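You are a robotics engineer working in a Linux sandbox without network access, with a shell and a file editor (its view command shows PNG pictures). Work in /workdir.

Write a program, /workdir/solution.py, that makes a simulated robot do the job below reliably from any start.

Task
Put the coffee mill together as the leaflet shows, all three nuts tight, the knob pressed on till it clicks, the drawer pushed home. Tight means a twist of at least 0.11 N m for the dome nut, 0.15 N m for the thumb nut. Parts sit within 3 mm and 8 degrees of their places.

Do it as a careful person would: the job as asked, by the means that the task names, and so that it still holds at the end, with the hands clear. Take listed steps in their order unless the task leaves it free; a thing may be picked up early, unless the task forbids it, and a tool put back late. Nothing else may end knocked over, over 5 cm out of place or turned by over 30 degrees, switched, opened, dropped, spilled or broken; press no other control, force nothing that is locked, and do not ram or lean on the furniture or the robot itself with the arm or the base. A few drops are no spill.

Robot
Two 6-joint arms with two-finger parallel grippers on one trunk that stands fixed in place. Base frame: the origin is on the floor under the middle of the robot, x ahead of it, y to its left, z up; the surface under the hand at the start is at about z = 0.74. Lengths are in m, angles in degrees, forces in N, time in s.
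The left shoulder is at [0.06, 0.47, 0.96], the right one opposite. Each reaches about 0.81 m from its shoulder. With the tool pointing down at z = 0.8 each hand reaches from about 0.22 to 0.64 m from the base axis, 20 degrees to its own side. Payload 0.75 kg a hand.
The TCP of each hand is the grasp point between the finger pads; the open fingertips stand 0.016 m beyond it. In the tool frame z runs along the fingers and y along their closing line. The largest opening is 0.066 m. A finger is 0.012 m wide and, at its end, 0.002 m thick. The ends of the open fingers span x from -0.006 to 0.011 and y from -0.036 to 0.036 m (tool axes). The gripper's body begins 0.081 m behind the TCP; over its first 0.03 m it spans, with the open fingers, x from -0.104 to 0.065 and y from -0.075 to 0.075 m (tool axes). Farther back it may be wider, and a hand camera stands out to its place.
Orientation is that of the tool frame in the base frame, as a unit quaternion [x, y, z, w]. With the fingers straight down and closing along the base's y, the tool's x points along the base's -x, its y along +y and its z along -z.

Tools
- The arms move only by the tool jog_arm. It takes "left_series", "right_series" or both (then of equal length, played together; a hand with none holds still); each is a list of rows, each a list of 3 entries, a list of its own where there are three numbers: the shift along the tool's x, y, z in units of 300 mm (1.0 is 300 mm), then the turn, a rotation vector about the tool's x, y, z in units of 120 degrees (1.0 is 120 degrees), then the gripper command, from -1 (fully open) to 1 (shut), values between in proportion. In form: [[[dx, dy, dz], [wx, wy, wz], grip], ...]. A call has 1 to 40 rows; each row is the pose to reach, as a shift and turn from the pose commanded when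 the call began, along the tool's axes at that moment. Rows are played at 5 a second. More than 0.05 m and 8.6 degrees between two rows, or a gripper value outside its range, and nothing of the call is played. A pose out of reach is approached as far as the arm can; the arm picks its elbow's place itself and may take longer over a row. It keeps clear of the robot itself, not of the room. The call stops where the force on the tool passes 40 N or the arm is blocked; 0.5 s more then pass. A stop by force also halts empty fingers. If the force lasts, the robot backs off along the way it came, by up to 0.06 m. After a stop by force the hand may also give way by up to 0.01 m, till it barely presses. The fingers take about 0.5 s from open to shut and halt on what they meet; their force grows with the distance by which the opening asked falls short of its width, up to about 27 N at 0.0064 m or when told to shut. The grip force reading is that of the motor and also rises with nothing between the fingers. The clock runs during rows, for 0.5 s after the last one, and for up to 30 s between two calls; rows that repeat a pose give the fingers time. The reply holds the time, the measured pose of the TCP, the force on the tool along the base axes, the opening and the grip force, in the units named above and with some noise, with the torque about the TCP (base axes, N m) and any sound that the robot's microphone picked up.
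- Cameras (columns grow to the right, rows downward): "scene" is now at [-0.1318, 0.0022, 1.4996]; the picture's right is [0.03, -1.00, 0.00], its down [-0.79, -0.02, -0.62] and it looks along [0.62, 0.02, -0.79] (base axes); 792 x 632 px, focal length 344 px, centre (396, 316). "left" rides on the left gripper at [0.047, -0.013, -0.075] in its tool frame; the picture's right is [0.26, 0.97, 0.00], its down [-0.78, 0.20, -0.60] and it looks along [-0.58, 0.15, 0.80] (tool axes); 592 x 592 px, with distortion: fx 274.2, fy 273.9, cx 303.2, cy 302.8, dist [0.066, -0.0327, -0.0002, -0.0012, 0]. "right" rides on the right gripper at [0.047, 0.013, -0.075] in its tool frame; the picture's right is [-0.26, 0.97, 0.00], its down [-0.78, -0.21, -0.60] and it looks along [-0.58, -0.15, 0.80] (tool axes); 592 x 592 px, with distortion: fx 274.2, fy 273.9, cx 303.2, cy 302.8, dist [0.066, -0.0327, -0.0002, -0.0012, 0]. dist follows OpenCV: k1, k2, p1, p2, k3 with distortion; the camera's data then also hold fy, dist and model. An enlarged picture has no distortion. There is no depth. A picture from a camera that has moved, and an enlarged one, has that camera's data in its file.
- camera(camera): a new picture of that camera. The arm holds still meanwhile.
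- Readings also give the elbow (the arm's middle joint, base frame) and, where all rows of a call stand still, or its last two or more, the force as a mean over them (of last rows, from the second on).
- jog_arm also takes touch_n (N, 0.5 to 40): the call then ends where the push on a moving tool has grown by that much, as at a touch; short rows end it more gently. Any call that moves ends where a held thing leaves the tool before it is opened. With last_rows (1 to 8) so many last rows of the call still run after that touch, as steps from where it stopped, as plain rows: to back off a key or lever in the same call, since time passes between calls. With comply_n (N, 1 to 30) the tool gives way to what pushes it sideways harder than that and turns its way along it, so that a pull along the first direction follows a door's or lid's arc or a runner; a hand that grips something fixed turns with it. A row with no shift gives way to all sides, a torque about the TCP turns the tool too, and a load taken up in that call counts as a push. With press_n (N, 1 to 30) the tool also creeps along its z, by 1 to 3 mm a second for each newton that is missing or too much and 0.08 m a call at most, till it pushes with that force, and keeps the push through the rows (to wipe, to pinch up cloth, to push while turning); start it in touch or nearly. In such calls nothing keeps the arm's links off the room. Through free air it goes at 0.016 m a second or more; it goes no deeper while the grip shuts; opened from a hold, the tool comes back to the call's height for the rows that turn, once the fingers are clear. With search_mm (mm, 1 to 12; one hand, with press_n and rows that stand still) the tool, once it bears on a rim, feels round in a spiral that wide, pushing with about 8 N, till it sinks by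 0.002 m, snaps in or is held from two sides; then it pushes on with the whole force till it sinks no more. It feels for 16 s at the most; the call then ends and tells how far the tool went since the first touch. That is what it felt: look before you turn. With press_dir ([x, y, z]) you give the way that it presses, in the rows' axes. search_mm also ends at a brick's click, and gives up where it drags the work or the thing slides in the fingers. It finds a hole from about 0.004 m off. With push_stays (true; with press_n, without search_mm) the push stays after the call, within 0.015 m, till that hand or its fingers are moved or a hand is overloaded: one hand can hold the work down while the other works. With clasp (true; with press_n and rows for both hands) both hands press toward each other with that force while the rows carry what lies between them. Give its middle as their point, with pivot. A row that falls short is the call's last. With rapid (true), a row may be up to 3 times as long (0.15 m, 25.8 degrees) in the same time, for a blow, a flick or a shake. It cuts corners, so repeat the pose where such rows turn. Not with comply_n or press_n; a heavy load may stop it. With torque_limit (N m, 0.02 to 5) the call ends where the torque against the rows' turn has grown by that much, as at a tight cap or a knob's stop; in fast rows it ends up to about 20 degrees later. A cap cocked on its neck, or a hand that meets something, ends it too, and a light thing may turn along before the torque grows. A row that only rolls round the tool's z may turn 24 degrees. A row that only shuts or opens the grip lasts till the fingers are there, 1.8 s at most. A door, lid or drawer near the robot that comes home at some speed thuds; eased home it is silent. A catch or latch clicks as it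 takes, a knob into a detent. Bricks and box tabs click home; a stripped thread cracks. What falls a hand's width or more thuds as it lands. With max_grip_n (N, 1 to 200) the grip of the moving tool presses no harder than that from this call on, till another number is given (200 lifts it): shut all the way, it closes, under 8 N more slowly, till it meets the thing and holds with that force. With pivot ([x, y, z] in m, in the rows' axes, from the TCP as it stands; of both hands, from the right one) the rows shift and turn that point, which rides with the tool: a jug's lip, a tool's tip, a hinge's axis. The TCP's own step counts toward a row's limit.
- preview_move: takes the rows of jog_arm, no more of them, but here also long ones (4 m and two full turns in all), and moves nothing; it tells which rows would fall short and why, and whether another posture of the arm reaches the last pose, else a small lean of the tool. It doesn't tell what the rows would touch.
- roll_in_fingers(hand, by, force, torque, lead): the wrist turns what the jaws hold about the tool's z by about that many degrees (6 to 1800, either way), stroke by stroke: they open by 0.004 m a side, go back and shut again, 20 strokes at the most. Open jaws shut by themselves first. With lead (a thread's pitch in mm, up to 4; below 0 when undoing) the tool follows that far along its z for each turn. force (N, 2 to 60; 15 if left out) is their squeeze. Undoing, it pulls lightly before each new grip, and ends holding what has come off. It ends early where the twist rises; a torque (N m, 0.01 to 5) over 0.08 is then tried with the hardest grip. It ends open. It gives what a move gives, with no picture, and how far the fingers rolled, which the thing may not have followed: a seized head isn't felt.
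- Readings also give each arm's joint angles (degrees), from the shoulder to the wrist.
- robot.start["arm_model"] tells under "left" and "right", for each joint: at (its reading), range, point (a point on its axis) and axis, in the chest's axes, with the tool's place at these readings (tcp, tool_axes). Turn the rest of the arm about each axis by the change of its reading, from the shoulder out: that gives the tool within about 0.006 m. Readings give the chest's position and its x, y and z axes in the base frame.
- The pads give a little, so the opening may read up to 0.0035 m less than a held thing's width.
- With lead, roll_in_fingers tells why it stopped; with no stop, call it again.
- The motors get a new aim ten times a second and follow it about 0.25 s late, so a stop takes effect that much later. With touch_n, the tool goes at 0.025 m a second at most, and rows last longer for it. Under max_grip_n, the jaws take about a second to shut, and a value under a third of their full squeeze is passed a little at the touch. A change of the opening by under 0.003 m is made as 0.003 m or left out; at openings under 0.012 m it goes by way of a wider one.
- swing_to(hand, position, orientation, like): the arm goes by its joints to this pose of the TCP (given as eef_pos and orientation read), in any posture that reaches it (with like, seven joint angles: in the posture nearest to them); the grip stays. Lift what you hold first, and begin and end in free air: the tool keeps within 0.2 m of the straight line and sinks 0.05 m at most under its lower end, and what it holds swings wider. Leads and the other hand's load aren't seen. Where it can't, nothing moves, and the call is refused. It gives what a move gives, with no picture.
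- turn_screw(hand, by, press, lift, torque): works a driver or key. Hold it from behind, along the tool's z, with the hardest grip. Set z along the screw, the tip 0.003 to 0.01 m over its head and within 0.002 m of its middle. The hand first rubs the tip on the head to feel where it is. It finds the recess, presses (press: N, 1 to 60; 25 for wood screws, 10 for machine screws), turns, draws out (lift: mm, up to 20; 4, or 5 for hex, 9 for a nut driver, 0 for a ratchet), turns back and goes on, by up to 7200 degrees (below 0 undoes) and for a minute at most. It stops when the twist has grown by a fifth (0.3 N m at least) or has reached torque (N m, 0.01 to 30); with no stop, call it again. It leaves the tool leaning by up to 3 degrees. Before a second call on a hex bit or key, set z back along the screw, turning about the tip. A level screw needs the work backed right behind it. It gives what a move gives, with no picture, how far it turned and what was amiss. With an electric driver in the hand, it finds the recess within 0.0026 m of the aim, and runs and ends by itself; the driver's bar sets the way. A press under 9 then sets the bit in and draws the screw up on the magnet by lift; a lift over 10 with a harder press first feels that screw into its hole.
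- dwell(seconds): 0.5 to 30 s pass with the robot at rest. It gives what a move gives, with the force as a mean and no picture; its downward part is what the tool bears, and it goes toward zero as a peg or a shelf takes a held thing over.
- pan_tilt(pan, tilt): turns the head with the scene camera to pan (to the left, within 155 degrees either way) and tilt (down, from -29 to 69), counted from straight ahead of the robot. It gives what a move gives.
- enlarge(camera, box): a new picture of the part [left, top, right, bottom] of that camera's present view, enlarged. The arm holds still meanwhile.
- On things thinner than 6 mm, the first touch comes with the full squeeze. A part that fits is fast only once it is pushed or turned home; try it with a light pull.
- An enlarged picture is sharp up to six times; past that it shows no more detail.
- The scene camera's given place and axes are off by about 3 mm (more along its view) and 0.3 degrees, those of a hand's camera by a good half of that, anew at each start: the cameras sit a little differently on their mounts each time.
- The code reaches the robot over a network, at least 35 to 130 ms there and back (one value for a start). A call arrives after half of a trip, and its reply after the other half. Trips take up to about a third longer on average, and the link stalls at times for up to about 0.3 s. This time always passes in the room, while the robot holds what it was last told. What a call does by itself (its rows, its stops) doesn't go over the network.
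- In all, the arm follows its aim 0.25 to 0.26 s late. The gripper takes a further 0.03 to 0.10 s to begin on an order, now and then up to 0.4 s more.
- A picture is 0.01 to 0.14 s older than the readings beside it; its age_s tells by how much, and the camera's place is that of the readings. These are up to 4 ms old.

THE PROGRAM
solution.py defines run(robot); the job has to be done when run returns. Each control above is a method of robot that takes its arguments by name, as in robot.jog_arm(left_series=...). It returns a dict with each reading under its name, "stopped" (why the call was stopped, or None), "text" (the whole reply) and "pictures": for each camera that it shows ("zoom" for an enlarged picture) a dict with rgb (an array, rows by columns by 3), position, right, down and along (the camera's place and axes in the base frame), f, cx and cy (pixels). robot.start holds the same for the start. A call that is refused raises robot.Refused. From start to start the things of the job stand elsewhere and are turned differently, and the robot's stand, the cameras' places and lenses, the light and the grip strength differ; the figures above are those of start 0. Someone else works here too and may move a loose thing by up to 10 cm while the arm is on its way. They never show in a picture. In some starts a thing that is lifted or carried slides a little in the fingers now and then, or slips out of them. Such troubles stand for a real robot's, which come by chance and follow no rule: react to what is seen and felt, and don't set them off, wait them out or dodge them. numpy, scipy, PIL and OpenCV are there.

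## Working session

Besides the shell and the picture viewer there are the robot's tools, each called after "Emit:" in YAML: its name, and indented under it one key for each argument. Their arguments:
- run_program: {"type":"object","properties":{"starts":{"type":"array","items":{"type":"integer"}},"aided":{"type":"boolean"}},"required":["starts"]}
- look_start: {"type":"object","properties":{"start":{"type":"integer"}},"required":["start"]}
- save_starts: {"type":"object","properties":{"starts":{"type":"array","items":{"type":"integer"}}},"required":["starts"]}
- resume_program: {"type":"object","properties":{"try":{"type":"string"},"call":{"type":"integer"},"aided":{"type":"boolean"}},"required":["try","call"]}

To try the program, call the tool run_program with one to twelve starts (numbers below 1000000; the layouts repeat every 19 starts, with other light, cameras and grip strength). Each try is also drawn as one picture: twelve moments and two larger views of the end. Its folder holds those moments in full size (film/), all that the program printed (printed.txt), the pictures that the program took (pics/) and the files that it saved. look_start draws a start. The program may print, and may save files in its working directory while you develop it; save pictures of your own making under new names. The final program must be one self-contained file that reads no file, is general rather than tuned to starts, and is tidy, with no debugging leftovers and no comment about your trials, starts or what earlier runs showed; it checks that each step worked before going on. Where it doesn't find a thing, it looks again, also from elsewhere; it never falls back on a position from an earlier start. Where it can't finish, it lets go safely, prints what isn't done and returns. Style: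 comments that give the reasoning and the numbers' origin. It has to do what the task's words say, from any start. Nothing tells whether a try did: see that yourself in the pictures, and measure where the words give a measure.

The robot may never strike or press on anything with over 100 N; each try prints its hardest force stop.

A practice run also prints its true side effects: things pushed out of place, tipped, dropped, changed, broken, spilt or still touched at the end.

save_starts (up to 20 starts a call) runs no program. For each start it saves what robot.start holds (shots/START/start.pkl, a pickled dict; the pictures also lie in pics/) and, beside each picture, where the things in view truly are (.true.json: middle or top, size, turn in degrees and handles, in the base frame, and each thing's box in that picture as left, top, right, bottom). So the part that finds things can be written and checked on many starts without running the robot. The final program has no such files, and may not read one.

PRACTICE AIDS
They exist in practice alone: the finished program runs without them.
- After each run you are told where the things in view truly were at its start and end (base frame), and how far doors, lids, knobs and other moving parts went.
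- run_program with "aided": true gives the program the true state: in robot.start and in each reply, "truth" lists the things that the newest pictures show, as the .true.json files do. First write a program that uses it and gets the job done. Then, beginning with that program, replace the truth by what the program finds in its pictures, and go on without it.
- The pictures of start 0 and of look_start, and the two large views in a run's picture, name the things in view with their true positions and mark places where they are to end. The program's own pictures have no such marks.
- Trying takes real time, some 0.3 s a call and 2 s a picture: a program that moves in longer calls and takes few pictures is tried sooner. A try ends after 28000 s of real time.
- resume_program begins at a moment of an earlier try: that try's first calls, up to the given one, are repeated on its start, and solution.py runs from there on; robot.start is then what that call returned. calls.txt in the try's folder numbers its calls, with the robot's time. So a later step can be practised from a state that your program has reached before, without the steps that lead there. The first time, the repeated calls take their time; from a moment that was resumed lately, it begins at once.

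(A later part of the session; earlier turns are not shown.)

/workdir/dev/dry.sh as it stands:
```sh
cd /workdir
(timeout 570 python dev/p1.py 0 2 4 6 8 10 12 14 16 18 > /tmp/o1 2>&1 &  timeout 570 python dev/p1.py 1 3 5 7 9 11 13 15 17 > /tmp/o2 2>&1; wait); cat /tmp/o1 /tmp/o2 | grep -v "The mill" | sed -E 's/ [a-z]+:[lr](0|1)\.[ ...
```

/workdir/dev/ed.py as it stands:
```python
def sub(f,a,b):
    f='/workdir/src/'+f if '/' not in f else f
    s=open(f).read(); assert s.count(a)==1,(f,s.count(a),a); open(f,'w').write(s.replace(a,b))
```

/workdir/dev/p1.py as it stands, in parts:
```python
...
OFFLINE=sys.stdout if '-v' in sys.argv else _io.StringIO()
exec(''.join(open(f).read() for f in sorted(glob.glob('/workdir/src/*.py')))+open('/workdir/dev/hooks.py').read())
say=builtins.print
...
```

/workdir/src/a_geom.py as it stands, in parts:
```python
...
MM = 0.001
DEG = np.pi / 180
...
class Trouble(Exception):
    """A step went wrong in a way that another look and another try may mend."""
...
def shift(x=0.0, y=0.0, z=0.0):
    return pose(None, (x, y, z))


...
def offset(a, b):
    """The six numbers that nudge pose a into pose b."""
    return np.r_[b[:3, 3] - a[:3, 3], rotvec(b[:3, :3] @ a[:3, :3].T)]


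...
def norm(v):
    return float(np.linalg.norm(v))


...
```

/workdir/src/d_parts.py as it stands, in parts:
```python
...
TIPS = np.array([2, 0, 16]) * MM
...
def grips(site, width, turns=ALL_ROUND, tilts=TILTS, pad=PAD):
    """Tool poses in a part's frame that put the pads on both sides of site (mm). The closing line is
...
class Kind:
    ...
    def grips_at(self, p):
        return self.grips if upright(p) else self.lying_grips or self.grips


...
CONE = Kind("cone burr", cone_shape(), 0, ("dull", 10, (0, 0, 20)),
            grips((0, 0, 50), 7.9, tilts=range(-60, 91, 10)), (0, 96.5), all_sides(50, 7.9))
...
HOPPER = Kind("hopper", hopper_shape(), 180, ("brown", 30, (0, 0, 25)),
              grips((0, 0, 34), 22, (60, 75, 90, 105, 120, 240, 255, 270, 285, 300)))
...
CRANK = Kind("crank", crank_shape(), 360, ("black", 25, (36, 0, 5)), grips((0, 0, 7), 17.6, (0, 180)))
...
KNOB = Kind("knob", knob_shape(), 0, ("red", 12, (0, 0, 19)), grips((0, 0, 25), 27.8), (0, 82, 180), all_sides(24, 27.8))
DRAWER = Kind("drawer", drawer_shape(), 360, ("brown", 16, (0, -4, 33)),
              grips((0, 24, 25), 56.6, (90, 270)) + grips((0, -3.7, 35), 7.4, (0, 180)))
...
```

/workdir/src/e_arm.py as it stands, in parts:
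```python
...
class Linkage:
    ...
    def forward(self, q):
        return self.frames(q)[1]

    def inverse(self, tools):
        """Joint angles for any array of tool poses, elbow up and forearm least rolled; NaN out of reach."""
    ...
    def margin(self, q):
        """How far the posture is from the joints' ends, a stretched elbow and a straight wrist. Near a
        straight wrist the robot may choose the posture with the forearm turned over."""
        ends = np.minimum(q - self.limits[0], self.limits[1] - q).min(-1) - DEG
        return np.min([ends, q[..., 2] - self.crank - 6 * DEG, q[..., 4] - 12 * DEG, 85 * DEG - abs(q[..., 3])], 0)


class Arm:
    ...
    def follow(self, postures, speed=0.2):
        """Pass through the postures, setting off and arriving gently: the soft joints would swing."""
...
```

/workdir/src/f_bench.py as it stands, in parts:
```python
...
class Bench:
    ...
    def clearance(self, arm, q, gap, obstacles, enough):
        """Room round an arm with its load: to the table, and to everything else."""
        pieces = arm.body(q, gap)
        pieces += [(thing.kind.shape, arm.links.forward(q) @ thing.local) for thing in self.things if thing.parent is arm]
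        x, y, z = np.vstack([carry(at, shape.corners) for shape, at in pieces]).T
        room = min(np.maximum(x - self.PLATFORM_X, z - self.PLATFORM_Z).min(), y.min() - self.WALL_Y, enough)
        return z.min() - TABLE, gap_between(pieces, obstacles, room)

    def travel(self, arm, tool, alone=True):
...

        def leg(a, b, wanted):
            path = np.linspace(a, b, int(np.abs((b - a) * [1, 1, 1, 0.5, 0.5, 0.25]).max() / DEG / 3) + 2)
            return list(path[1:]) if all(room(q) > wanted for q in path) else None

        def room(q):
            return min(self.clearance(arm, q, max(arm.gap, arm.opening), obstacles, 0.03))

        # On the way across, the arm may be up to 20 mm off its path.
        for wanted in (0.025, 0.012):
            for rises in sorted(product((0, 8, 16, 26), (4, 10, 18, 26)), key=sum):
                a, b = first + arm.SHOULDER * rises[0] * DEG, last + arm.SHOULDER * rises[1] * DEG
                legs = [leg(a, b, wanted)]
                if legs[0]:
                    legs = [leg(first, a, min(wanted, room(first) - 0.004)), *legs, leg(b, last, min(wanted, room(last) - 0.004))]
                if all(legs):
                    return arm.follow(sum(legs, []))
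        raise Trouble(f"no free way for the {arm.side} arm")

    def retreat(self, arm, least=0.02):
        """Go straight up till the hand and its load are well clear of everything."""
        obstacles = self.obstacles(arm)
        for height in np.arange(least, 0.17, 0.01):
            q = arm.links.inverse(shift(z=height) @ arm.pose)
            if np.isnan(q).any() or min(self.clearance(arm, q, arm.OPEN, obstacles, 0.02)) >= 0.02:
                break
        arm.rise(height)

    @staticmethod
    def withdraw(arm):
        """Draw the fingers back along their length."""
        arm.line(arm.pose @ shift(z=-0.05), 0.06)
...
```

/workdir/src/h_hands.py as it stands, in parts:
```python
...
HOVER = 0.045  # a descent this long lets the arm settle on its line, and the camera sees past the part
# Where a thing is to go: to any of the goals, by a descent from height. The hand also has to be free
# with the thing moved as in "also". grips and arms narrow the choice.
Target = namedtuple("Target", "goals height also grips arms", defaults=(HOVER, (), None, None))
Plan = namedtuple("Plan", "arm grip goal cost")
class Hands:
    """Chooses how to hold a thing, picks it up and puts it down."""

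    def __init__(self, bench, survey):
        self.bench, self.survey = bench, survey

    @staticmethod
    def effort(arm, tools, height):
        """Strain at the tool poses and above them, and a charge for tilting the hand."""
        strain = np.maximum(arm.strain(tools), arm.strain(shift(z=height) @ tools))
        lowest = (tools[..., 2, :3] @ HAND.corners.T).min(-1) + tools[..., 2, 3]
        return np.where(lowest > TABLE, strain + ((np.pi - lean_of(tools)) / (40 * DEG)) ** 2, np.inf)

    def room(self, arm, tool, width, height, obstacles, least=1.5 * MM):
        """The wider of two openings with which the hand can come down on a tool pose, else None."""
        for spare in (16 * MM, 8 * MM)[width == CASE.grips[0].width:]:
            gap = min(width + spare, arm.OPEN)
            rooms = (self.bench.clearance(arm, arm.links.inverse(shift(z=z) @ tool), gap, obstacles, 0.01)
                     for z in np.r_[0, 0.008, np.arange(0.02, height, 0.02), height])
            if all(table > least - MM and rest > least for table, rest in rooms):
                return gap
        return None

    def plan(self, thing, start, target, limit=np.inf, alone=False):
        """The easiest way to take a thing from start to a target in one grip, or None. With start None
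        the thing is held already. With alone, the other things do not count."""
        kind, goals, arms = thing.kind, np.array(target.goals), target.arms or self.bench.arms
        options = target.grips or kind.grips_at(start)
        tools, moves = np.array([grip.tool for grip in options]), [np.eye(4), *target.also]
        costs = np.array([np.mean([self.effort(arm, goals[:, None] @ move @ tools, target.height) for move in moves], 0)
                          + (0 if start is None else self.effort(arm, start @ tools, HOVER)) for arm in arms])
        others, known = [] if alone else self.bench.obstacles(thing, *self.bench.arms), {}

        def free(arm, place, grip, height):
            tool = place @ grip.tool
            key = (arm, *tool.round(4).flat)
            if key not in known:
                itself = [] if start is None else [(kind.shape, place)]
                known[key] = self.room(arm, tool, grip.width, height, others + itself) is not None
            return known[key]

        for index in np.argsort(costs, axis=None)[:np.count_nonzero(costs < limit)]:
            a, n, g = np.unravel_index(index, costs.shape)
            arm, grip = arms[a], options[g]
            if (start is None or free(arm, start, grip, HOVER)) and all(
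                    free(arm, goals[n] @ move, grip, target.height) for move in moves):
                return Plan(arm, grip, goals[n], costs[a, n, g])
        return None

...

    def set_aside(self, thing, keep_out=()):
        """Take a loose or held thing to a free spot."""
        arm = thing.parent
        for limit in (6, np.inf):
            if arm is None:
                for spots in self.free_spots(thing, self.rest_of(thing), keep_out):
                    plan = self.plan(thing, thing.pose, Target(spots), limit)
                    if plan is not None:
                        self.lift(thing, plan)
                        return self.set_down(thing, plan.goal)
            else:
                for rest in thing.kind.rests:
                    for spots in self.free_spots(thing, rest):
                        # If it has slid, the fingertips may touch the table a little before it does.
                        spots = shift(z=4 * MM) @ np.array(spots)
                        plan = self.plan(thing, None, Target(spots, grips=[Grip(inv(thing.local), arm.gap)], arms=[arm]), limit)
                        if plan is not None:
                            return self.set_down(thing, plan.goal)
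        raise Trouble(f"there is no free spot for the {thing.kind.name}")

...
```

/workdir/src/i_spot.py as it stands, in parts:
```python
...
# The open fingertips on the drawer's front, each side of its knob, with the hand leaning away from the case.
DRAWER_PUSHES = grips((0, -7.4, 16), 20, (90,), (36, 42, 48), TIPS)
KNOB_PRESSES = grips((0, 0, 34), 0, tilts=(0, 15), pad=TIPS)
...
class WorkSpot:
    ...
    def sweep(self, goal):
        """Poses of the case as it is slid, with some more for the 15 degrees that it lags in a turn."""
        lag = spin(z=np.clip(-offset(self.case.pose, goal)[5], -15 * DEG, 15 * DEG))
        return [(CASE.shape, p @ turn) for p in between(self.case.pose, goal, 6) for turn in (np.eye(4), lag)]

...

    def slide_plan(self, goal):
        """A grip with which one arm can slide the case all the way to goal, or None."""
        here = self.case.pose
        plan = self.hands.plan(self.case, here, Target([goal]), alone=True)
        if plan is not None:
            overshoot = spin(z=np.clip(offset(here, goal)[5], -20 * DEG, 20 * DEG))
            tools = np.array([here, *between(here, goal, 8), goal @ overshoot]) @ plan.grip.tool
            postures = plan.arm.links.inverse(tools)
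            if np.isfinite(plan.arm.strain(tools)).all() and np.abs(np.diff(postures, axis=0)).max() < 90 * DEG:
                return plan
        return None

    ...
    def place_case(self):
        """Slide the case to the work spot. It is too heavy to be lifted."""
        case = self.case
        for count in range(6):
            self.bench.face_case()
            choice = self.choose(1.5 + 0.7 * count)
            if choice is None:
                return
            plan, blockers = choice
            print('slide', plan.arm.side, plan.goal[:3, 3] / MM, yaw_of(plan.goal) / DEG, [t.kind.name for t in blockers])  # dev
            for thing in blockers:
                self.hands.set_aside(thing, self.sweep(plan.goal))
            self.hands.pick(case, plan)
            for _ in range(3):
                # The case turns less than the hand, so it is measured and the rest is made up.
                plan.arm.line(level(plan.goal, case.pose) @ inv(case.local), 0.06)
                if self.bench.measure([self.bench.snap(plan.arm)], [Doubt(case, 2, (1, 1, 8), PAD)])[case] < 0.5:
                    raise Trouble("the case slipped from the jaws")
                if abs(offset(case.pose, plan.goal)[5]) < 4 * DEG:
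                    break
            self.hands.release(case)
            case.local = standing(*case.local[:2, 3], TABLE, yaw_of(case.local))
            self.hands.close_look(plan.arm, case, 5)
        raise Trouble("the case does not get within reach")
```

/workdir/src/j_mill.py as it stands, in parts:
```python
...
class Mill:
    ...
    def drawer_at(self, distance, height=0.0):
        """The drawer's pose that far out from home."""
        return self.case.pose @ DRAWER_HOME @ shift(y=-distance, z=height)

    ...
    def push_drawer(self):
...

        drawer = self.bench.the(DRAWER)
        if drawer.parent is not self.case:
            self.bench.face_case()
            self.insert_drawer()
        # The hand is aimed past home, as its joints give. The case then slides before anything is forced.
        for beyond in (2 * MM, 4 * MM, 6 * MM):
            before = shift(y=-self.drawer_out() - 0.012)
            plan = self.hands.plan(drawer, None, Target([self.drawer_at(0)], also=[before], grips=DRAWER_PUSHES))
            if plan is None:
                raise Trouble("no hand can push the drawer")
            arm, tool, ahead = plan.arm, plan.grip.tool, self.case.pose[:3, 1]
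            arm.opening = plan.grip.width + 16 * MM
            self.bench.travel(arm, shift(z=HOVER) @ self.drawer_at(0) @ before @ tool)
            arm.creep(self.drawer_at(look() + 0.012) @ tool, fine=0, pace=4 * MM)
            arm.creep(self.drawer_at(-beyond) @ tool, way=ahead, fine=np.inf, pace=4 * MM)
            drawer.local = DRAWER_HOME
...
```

```bash
cd /workdir; python - <<'EOF'
import sys; sys.path.insert(0,'/workdir/dev')
from ed import sub
s=open('src/f_bench.py').read()
a=s.index("        def leg(a, b, wanted):"); b=s.index("    def retreat(self")
s=s[:a]+'''        def room(q):
            return min(self.clearance(arm, q, max(arm.gap, arm.opening), obstacles, 0.03))

        def leg(a, b, wanted):
            """The postures between a and b, 3 degrees apart in the main joints, if they all have that room."""
            path = np.linspace(a, b, int(np.abs((b - a) * [1, 1, 1, 0.5, 0.5, 0.25]).max() / DEG / 3) + 2)
            return list(path) if all(room(q) > wanted for q in path[1:]) else None

        def lifts(q, wanted, least):
            """Ways up from a posture: straight where the arm reaches that, and by the shoulder alone."""
            tops = [(rise, top) for rise in (0, 0.03, 0.07, 0.12, 0.18)[least:] for top in (
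                arm.links.inverse(shift(z=rise) @ arm.links.forward(q)), q + arm.SHOULDER * rise / 0.42)[:1 + (rise > 0)]]
            ways = [(rise, leg(q, top, wanted)) for rise, top in tops if arm.links.margin(top - arm.zero) > 0 or not rise]
            return [(rise, way) for rise, way in ways if way]

        # On the way across, the arm may be up to 20 mm off its path.
        ends = room(first) - 0.004, room(last) - 0.004
        for wanted in (0.025, 0.012, min(0.006, *ends)):
            ways = product(lifts(first, min(wanted, ends[0]), 0), lifts(last, min(wanted, ends[1]), 1))
            for (_, up), (_, down) in sorted(ways, key=lambda way: (way[0][0] + way[1][0]) * (1 if wanted > 0.01 else -1)):
                across = leg(up[-1], down[-1], wanted)
                if across:
                    return arm.follow(up[1:] + across[1:-1] + down[::-1])
        raise Trouble(f"no free way for the {arm.side} arm")

'''+s[b:]
open('src/f_bench.py','w').write(s)
sub('h_hands.py','''# with the thing moved as in "also". grips and arms narrow the choice.
Target = namedtuple("Target", "goals height also grips arms", defaults=(HOVER, (), None, None))''','''# with the thing moved as in "also", and of the pieces in "shun". grips and arms narrow the choice.
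Target = namedtuple("Target", "goals height also grips arms shun", defaults=(HOVER, (), None, None, ()))''')
sub('h_hands.py','''        def free(arm, place, grip, height):
            tool = place @ grip.tool
            key = (arm, *tool.round(4).flat)
            if key not in known:
                itself = [] if start is None else [(kind.shape, place)]
                known[key] = self.room(arm, tool, grip.width, height, others + itself) is not None''','''        def free(arm, place, grip, height, shun=()):
            tool = place @ grip.tool
            key = (arm, *tool.round(4).flat)
            if key not in known:
                itself = [] if start is None else [(kind.shape, place)]
                known[key] = self.room(arm, tool, grip.width, height, [*others, *itself, *shun]) is not None''')
sub('h_hands.py','grip, target.height) for move in moves):','grip, target.height, target.shun) for move in moves):')
sub('h_hands.py','plan = self.plan(thing, thing.pose, Target(spots), limit)','plan = self.plan(thing, thing.pose, Target(spots, shun=shun), limit)')
sub('h_hands.py','''    def set_aside(self, thing, keep_out=()):
        """Take a loose or held thing to a free spot."""''','''    def set_aside(self, thing, keep_out=(), shun=()):
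        """Take a loose or held thing to a free spot, off the pieces in keep_out, where the hand has
        room even with the pieces in shun."""''')
sub('i_spot.py','''DRAWER_PUSHES = grips((0, -7.4, 16), 20, (90,), (36, 42, 48), TIPS)''','''DRAWER_PUSHES = grips((0, -7.4, 18), 20, (90,), (36, 42, 48), TIPS - (5 * MM, 0, 0))''')
sub('j_mill.py','Target([self.drawer_at(0)], also=[before], grips=DRAWER_PUSHES)','Target([self.drawer_at(0)], 0.01, [before], DRAWER_PUSHES)')
sub('i_spot.py','''    def slide_plan(self, goal):''','''    @staticmethod
    def grown(spot, thing):
        """The tall parts that will be on the case at a spot by the time that a thing is needed."""
        count = 0 if thing.kind is CONE else 3 if thing.kind in (KNOB, DRAWER) else 2
        return [(kind.shape, spot @ shift(z=z)) for kind, z in ((CONE, 0.06), (HOPPER, 0.08), (CRANK, 0.152))[:count]]

    def make_room(self):
        """Move the parts away that no hand could get at once the mill has grown beside them."""
        for thing in self.bench.placed:
            if thing.kind.grips and thing is not self.case and norm(offset(thing.pose, self.case.pose)[:2]) < 0.28:
                grown = self.grown(self.case.pose, thing)
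                target = Target([thing.pose], grips=thing.kind.grips_at(thing.pose), shun=grown + [self.case.piece])
                if self.hands.plan(thing, None, target, 4, alone=True) is None and self.hands.plan(thing, None, target._replace(shun=()), 4, alone=True):
                    self.hands.set_aside(thing, shun=grown)

    def slide_plan(self, goal):''')
sub('i_spot.py','''            if choice is None:
                return
''','''            if choice is None:
                return self.make_room()
''')
sub('i_spot.py','self.hands.set_aside(thing, self.sweep(plan.goal))','self.hands.set_aside(thing, self.sweep(plan.goal), self.grown(plan.goal, thing))')
EOF
bash dev/dry.sh
```

```text
0 [360. -30.] 150 +thumb nut... ring:l2.0/10.. thumb:r5.4/30...... [r az270 dir50 tilt80 up1]. knob:r2.6/40 drawer:l4.2/28 t 825 calls 842 cpu 77
2 [360. -30.] 150............ crank:r2.1/20. [r az270 dir50 tilt80 up1] knob:r3.3/40. drawer:l2.4/28 t 816 calls 860 cpu 8
4 [300. -60.] 135 +cone burr.......... spring:l2.2/15... [r az270 dir45 tilt80 up1] knob:r3.1/40. drawer:l2.4/28 t 842 calls 886 cpu 17
6 [400.  90.] -180.......... crank:r4.3/30 dome:r3.0/30 [l az240 dir295 tilt70 up1] knob:r2.1/40. drawer:l3.0/28 t 821 calls 825 cpu 6
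8 [360. -30.] 150 +spring. case:r2.7/10.......... [r az270 dir50 tilt80 up1] knob:r3.8/40 drawer:l4.9/28 t 736 calls 760 cpu 7
10 [360. -30.] 150........... [r az270 dir50 tilt80 up1] knob:r4.6/40 drawer:l3.4/28 t 703 calls 732 cpu 11
12 [360. -60.] 150............ [r az0 dir50 tilt70 up1] knob:l5.6/70 drawer:l4.1/28 t 733 calls 768 cpu 11
14 [360.  30.] 135. crank:l2.8/20........... [l az180 dir310 tilt80 up1] knob:r2.4/40 drawer:l4.4/28 t 772 calls 792 cpu 7
16 [360. -30.] 150 case:r2.0/10... thumb:r9.5/48...... [r az270 dir50 tilt80 up1]. knob:r2.6/40 drawer:l3.9/28 t 748 calls 772 cpu 19
18 [360.  30.] 135.............. [l az180 dir310 tilt80 up1] knob:l5.8/70 drawer:l5.8/28 t 795 calls 836 cpu 12
1 [360.  30.] 30..... thumb:r3.2/30 thumb:l4.3/20... crank:l9.1/48. [l az270 dir310 tilt80 up1]. knob:r2.1/40 drawer:r5.8/30 drawer:r3.8/28 t 852 calls 848 cpu 49
3 [360.  30.] 135...... thumb:l2.1/15... collar:r2.2/10.. [l az180 dir310 tilt80 up1]. knob:r2.2/40 drawer:l4.4/28 t 861 calls 850 cpu 12
5 [300.  30.] 135...... cone:l6.0/70......... [l az150 dir315 tilt80 up1]. knob:l3.8/60. drawer:l3.7/28 t 927 calls 966 cpu 30
7 [300.  60.] 135............. [l az180 dir315 tilt80 up1] knob:r4.5/50. drawer:l2.8/28 t 826 calls 855 cpu 13
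9 [380. -60.] 150............ [r az150 dir60 tilt70 up1] knob:r2.0/18 knob:r3.0/40 drawer:l4.1/28 t 771 calls 804 cpu 11
11 [420. -90.] 165 crank:r2.3/10.. case:l3.4/30 cone:l3.4/30 ring:l4.4/30.. thumb:r2.9/20. bush:l3.6/30 spring:l3.8/30.. dome:l3.9/30 [r az150 dir65 tilt70 up1] knob:r4.1/40. drawer:l2.1/28 t 927 calls 929 cpu 16
13 [360.  30.] 135.......... crank:r2.1/10. [l az180 dir310 tilt80 up1]. knob:r2.2/40. drawer:l3.6/28 t 786 calls 830 cpu 12
15 [360.  30.] 135.... thumb:l9.5/40...... [l az180 dir310 tilt80 up1] knob:r3.1/40 drawer:l6.0/28 t 763 calls 750 cpu 17
Trouble: no hand can take the drawer to its place.
17 [360.  30.] 135............. [l az180 dir310 tilt80 up1] knob:r2.5/18 knob:r2.4/40 t 742 calls 769 cpu 13
```

```bash
cd /workdir; ls; ls src dev; wc -l src/*; cat dev/build.sh; cat dev/hooks.py
```

```text
__pycache__
dev
pics
runs
shots
solution.py
src
start0
dev:
base.py
blob.py
build.sh
caseP.pkl
d1.py
d2.py
dry.sh
e1.py
e2.py
e3.py
e4.py
e5.pkl
e5.py
e6.py
e7.py
e8.py
e9.py
ed.py
f1.pkl
f1.py
f2.py
f3.py
f4.pkl
f4.py
f5.py
f6.py
f7.py
f8.py
f9.py
g1.py
g2.py
h1.py
h2.py
hooks.py
i1.py
m0.png
m1.png
mont.py
old
p1.py
resume.py
rf.py
sv.py
t.py
viz.py
x1.py
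x2.py
x3.py
x4.py
x5.py
x6.py
x7.py
z0.pkl

src:
a_geom.py
b_shape.py
c_vision.py
d_parts.py
e_arm.py
f_bench.py
g_survey.py
h_hands.py
i_spot.py
j_mill.py
k_nuts.py
l_run.py
   117 src/a_geom.py
   120 src/b_shape.py
   231 src/c_vision.py
   149 src/d_parts.py
   267 src/e_arm.py
   294 src/f_bench.py
   177 src/g_survey.py
   256 src/h_hands.py
   152 src/i_spot.py
   305 src/j_mill.py
   178 src/k_nuts.py
    90 src/l_run.py
  2336 total
#!/bin/bash
# usage: build.sh [dev tail files...]
cd /workdir; cat src/*.py dev/hooks.py "$@" > solution.py; python -m py_compile solution.py && python -c "
import time;t=time.time();exec(open('/workdir/solution.py').read());print('import',round(time.time()-t,2))"


# ================================================================ development hooks
import pickle, time, io, base64, zlib, traceback
np.set_printoptions(precision=3, suppress=True, linewidth=220)
KINDS = {k.name: k for k in list(globals().values()) if isinstance(k, Kind)}
TRUE_NAMES = {'mill case': CASE, 'cone burr': CONE, 'ring burr': RING, 'bean hopper': HOPPER, 'thumb nut': THUMB_NUT, 'shaft bush': BUSH,
              'burr spring': SPRING, 'thrust collar': COLLAR, 'mill crank': CRANK, 'dome nut': DOME_NUT, 'crank knob': KNOB,
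              'grounds drawer': DRAWER, 'parts block': BLOCK, 'coffee mill leaflet': LEAFLET}


class Spy:
    """Counts calls and keeps the last truth."""
    def __init__(self, robot, calls=0):
        self.r, self.start, self.Refused, self.calls, self.t, self.pics = robot, robot.start, robot.Refused, calls, 0, 0
        self.truth = robot.start.get('truth') or []; self.all = list(self.truth)

    def __getattr__(self, name):
        def call(**kw):
            r = getattr(self.r, name)(**kw)
            self.calls += 1
            self.pics += len(r.get('pictures') or {})
            self.t = r.get('t', self.t)
            if r.get('pictures'): self.truth = r.get('truth') or []; self.all += self.truth
            extra = [l for l in r['text'].split('\n') if name not in ('camera', 'enlarge') and not any(l.startswith(k) for k in ('t:', 'left_', 'right_', 'chest', 'head pan', 'left joints', 'right joints', 'truth'))]
            if extra or r['stopped']: print(f'   [{self.calls} {name}]', r['stopped'], ' | '.join(extra)[:400])
            return r
        return call


def true_pose(t):
    k = TRUE_NAMES[t['name']]
    W = standing(*t['centre'][:2], t['foot_top_z'][0], t['yaw'] * DEG)
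    if t['tilt'] > 45:
        return standing(*t['centre'], t['yaw'] * DEG + np.pi) @ spin(y=t['tilt'] * DEG) @ shift(*-k.shape.middle)
    return W @ shift(*(-k.shape.middle * [1, 1, 0]))


COUNT = [0]
def fitted(self, pictures, sights, x, slots):
    COUNT[0] += 1
    ims = []
    for p in pictures:
        im = p.rgb.copy()
        for own in sights.values():
            for s in own:
                if s.picture is p and len(s.points):
                    for u in np.rint(p.pixels(carry(s.place(x), s.points))).astype(int):
                        im[max(u[1], 0):u[1] + 2, max(u[0], 0):u[0] + 2] = (0, 255, 0)
        ims.append(im)
    names = '+'.join(t.kind.name.split()[0] for t in slots)
    h = max(i.shape[0] for i in ims)
    cv2.imwrite(f'ov{COUNT[0]:03d}_{names}.jpg', np.hstack([np.pad(i, ((0, h - i.shape[0]), (0, 0), (0, 0))) for i in ims])[..., ::-1], [1, 85])
    with open(f'fit{COUNT[0]:03d}.pkl', 'wb') as f:
        pickle.dump(dict(pics=self.robot.pics, cams=[(p.pose, p.given, p.f, p.centre) for p in pictures], fingers=[[at for _, at in p.fingers] for p in pictures], arms=[(a.side, a.pose, a.gap) for a in self.arms],
                         things=[(t.kind.name, t.local, self.things.index(t.parent) if t.parent in self.things else getattr(t.parent, 'side', None)) for t in self.things],
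                         doubts=[(self.things.index(t), d.axes, d.spread, d.pivot, x[sl]) for t, (d, sl) in slots.items()], truth=self.robot.truth), f)
    print(f' fit {COUNT[0]} call {self.robot.calls} t {self.robot.t}:', '; '.join(
        f'{t.kind.name} {(x[sl] @ d.axes)[:3] / MM} {(x[sl] @ d.axes)[3:] / DEG}'.replace('  ', ' ') for t, (d, sl) in
        [(t, (d, sl)) for t, (d, sl) in slots.items()]), '|', ' '.join(f'{t.kind.name.split()[0]}:' + '/'.join(f'{s.support:.2f}({len(s.points)})' for s in own) for t, own in sights.items()))
Bench.fitted = fitted
np.set_printoptions(precision=1, suppress=True, linewidth=220)


class _P(pickle.Pickler):
    def persistent_id(self, o):
        if isinstance(o, Spy): return 'robot'
        if isinstance(o, Kind): return 'kind:' + o.name
        if isinstance(o, Picture): return 'pic:' + repr((o.f, o.centre.tolist(), o.size.tolist()))
    def reducer_override(self, o):
        if type(o).__name__ in ('Arm', 'Linkage', 'Thing', 'Bench', 'Hands', 'Job', 'Survey', 'WorkSpot', 'Mill', 'Nuts', 'Seat'):
            return (getattr, (Make(), 'x')) if False else (dict, (), None, None, iter([('__cls__', type(o).__name__), *o.__dict__.items()]))
        return NotImplemented


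def dump_state(obj, name):
    with open(name, 'wb') as f: _P(f).dump((obj, obj.bench.robot.calls, COUNT[0]))


def load_state(blob, robot):
    class U(pickle.Unpickler):
        def persistent_load(self, i):
            if i == 'robot': return robot
            if i.startswith('kind:'): return KINDS[i[5:]]
            f, c, s = eval(i[4:]); p = Picture.__new__(Picture); p.f, p.centre, p.size = f, np.array(c), np.array(s); return p
    raw, robot.calls, COUNT[0] = U(io.BytesIO(zlib.decompress(base64.b64decode(blob)))).load()
    memo = {}
    def build(o):
        if id(o) in memo: return memo[id(o)]
        if isinstance(o, dict) and '__cls__' in o:
            cls = globals()[o['__cls__']]; n = memo[id(o)] = cls.__new__(cls)
            n.__dict__.update({k: build(v) for k, v in o.items() if k != '__cls__'}); return n
        if type(o) is list: n = memo[id(o)] = []; n += [build(v) for v in o]; return n
        if type(o) is dict: return {k: build(v) for k, v in o.items()}
        return o
    return build(raw)


def truth_things(bench, noise=2 * MM):
    rng = np.random.default_rng(1)
    for t in bench.robot.all:
        if t['name'] in TRUE_NAMES and t['centre'][0] < 1:
            k, W = TRUE_NAMES[t['name']], true_pose(t)
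            if not any(o.kind is k and norm(o.pose[:3, 3] - W[:3, 3]) < .02 for o in bench.things):
                bench.things.append(Thing(k, shift(*(rng.normal(size=2) * noise), 0) @ W))
    print([(t.kind.name) for t in bench.things])


JOB = []
def checkpoint(self, name):
    job = JOB[0]
    for a in job.bench.arms: a.heard = ''
    dump_state(job, f'state_{name}.pkl'); print(f'=== {name} at call', job.bench.robot.calls, 't', job.bench.robot.t, 'cpu', round(time.process_time()))
Mill.checkpoint = checkpoint


def rated(self, score, kind, place, thing):
    if thing and score > .25: print('  rated', kind.name, round(score, 2), place[:2, 3] / MM, round(lean_of(place) / DEG), round(yaw_of(place) / DEG))
Survey.rated = rated


def compare(self, thing):
    T = [t for t in self.bench.robot.truth if t['centre'][0] < 1]
    cases = [t for t in T if TRUE_NAMES.get(t['name']) is CASE]
    own = [t for t in T if TRUE_NAMES.get(t['name']) is thing.kind]
    if cases and own:
        C = true_pose(cases[0]); mine = inv(self.case.pose) @ thing.pose
        if abs(wrap(yaw_of(C) - yaw_of(self.case.pose))) > 1.5: C = C @ spin(z=np.pi)
        t = min(own, key=lambda t: norm(offset(inv(C) @ true_pose(t), mine)[:3])); L = inv(C) @ true_pose(t)
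        print('  TRUE', thing.kind.name, L[:3, 3] / MM, 'yaw', round(yaw_of(L) / DEG), 'tilt', t['tilt'], '| mine', mine[:3, 3] / MM, round(yaw_of(mine) / DEG), '| case', C[:2, 3] / MM, round(yaw_of(C) / DEG, 1))
Mill.compare = compare

import builtins
LOG = []
def print(*a, **k):
    if not LOG: LOG.append(open('log.txt', 'w') if not globals().get('OFFLINE') else OFFLINE)
    builtins.print(*a, **k, file=LOG[0], flush=True)
    if a and isinstance(a[0], str) and a[0].startswith(('Trouble', 'Not done', 'The mill')): builtins.print(*a, **k)


def run(robot):
    spy = Spy(robot)
    try:
        if 'BLOB' in globals():
            JOB.append(load_state(BLOB, spy)); JOB[0].bench.tell(robot.start) if 'left_eef_pos' in robot.start else None
        else:
            JOB.append(Job(spy))
        if 'LAST' in globals():
            steps = JOB[0].steps()[:LAST]; JOB[0].steps = lambda: steps
        JOB[0].run(globals().get('FIRST', 0))
    except Exception:
        print(traceback.format_exc()); builtins.print(traceback.format_exc()[-900:])
    builtins.print('calls', spy.calls, 't', spy.t, 'pics', spy.pics, 'cpu', round(time.process_time()))
```

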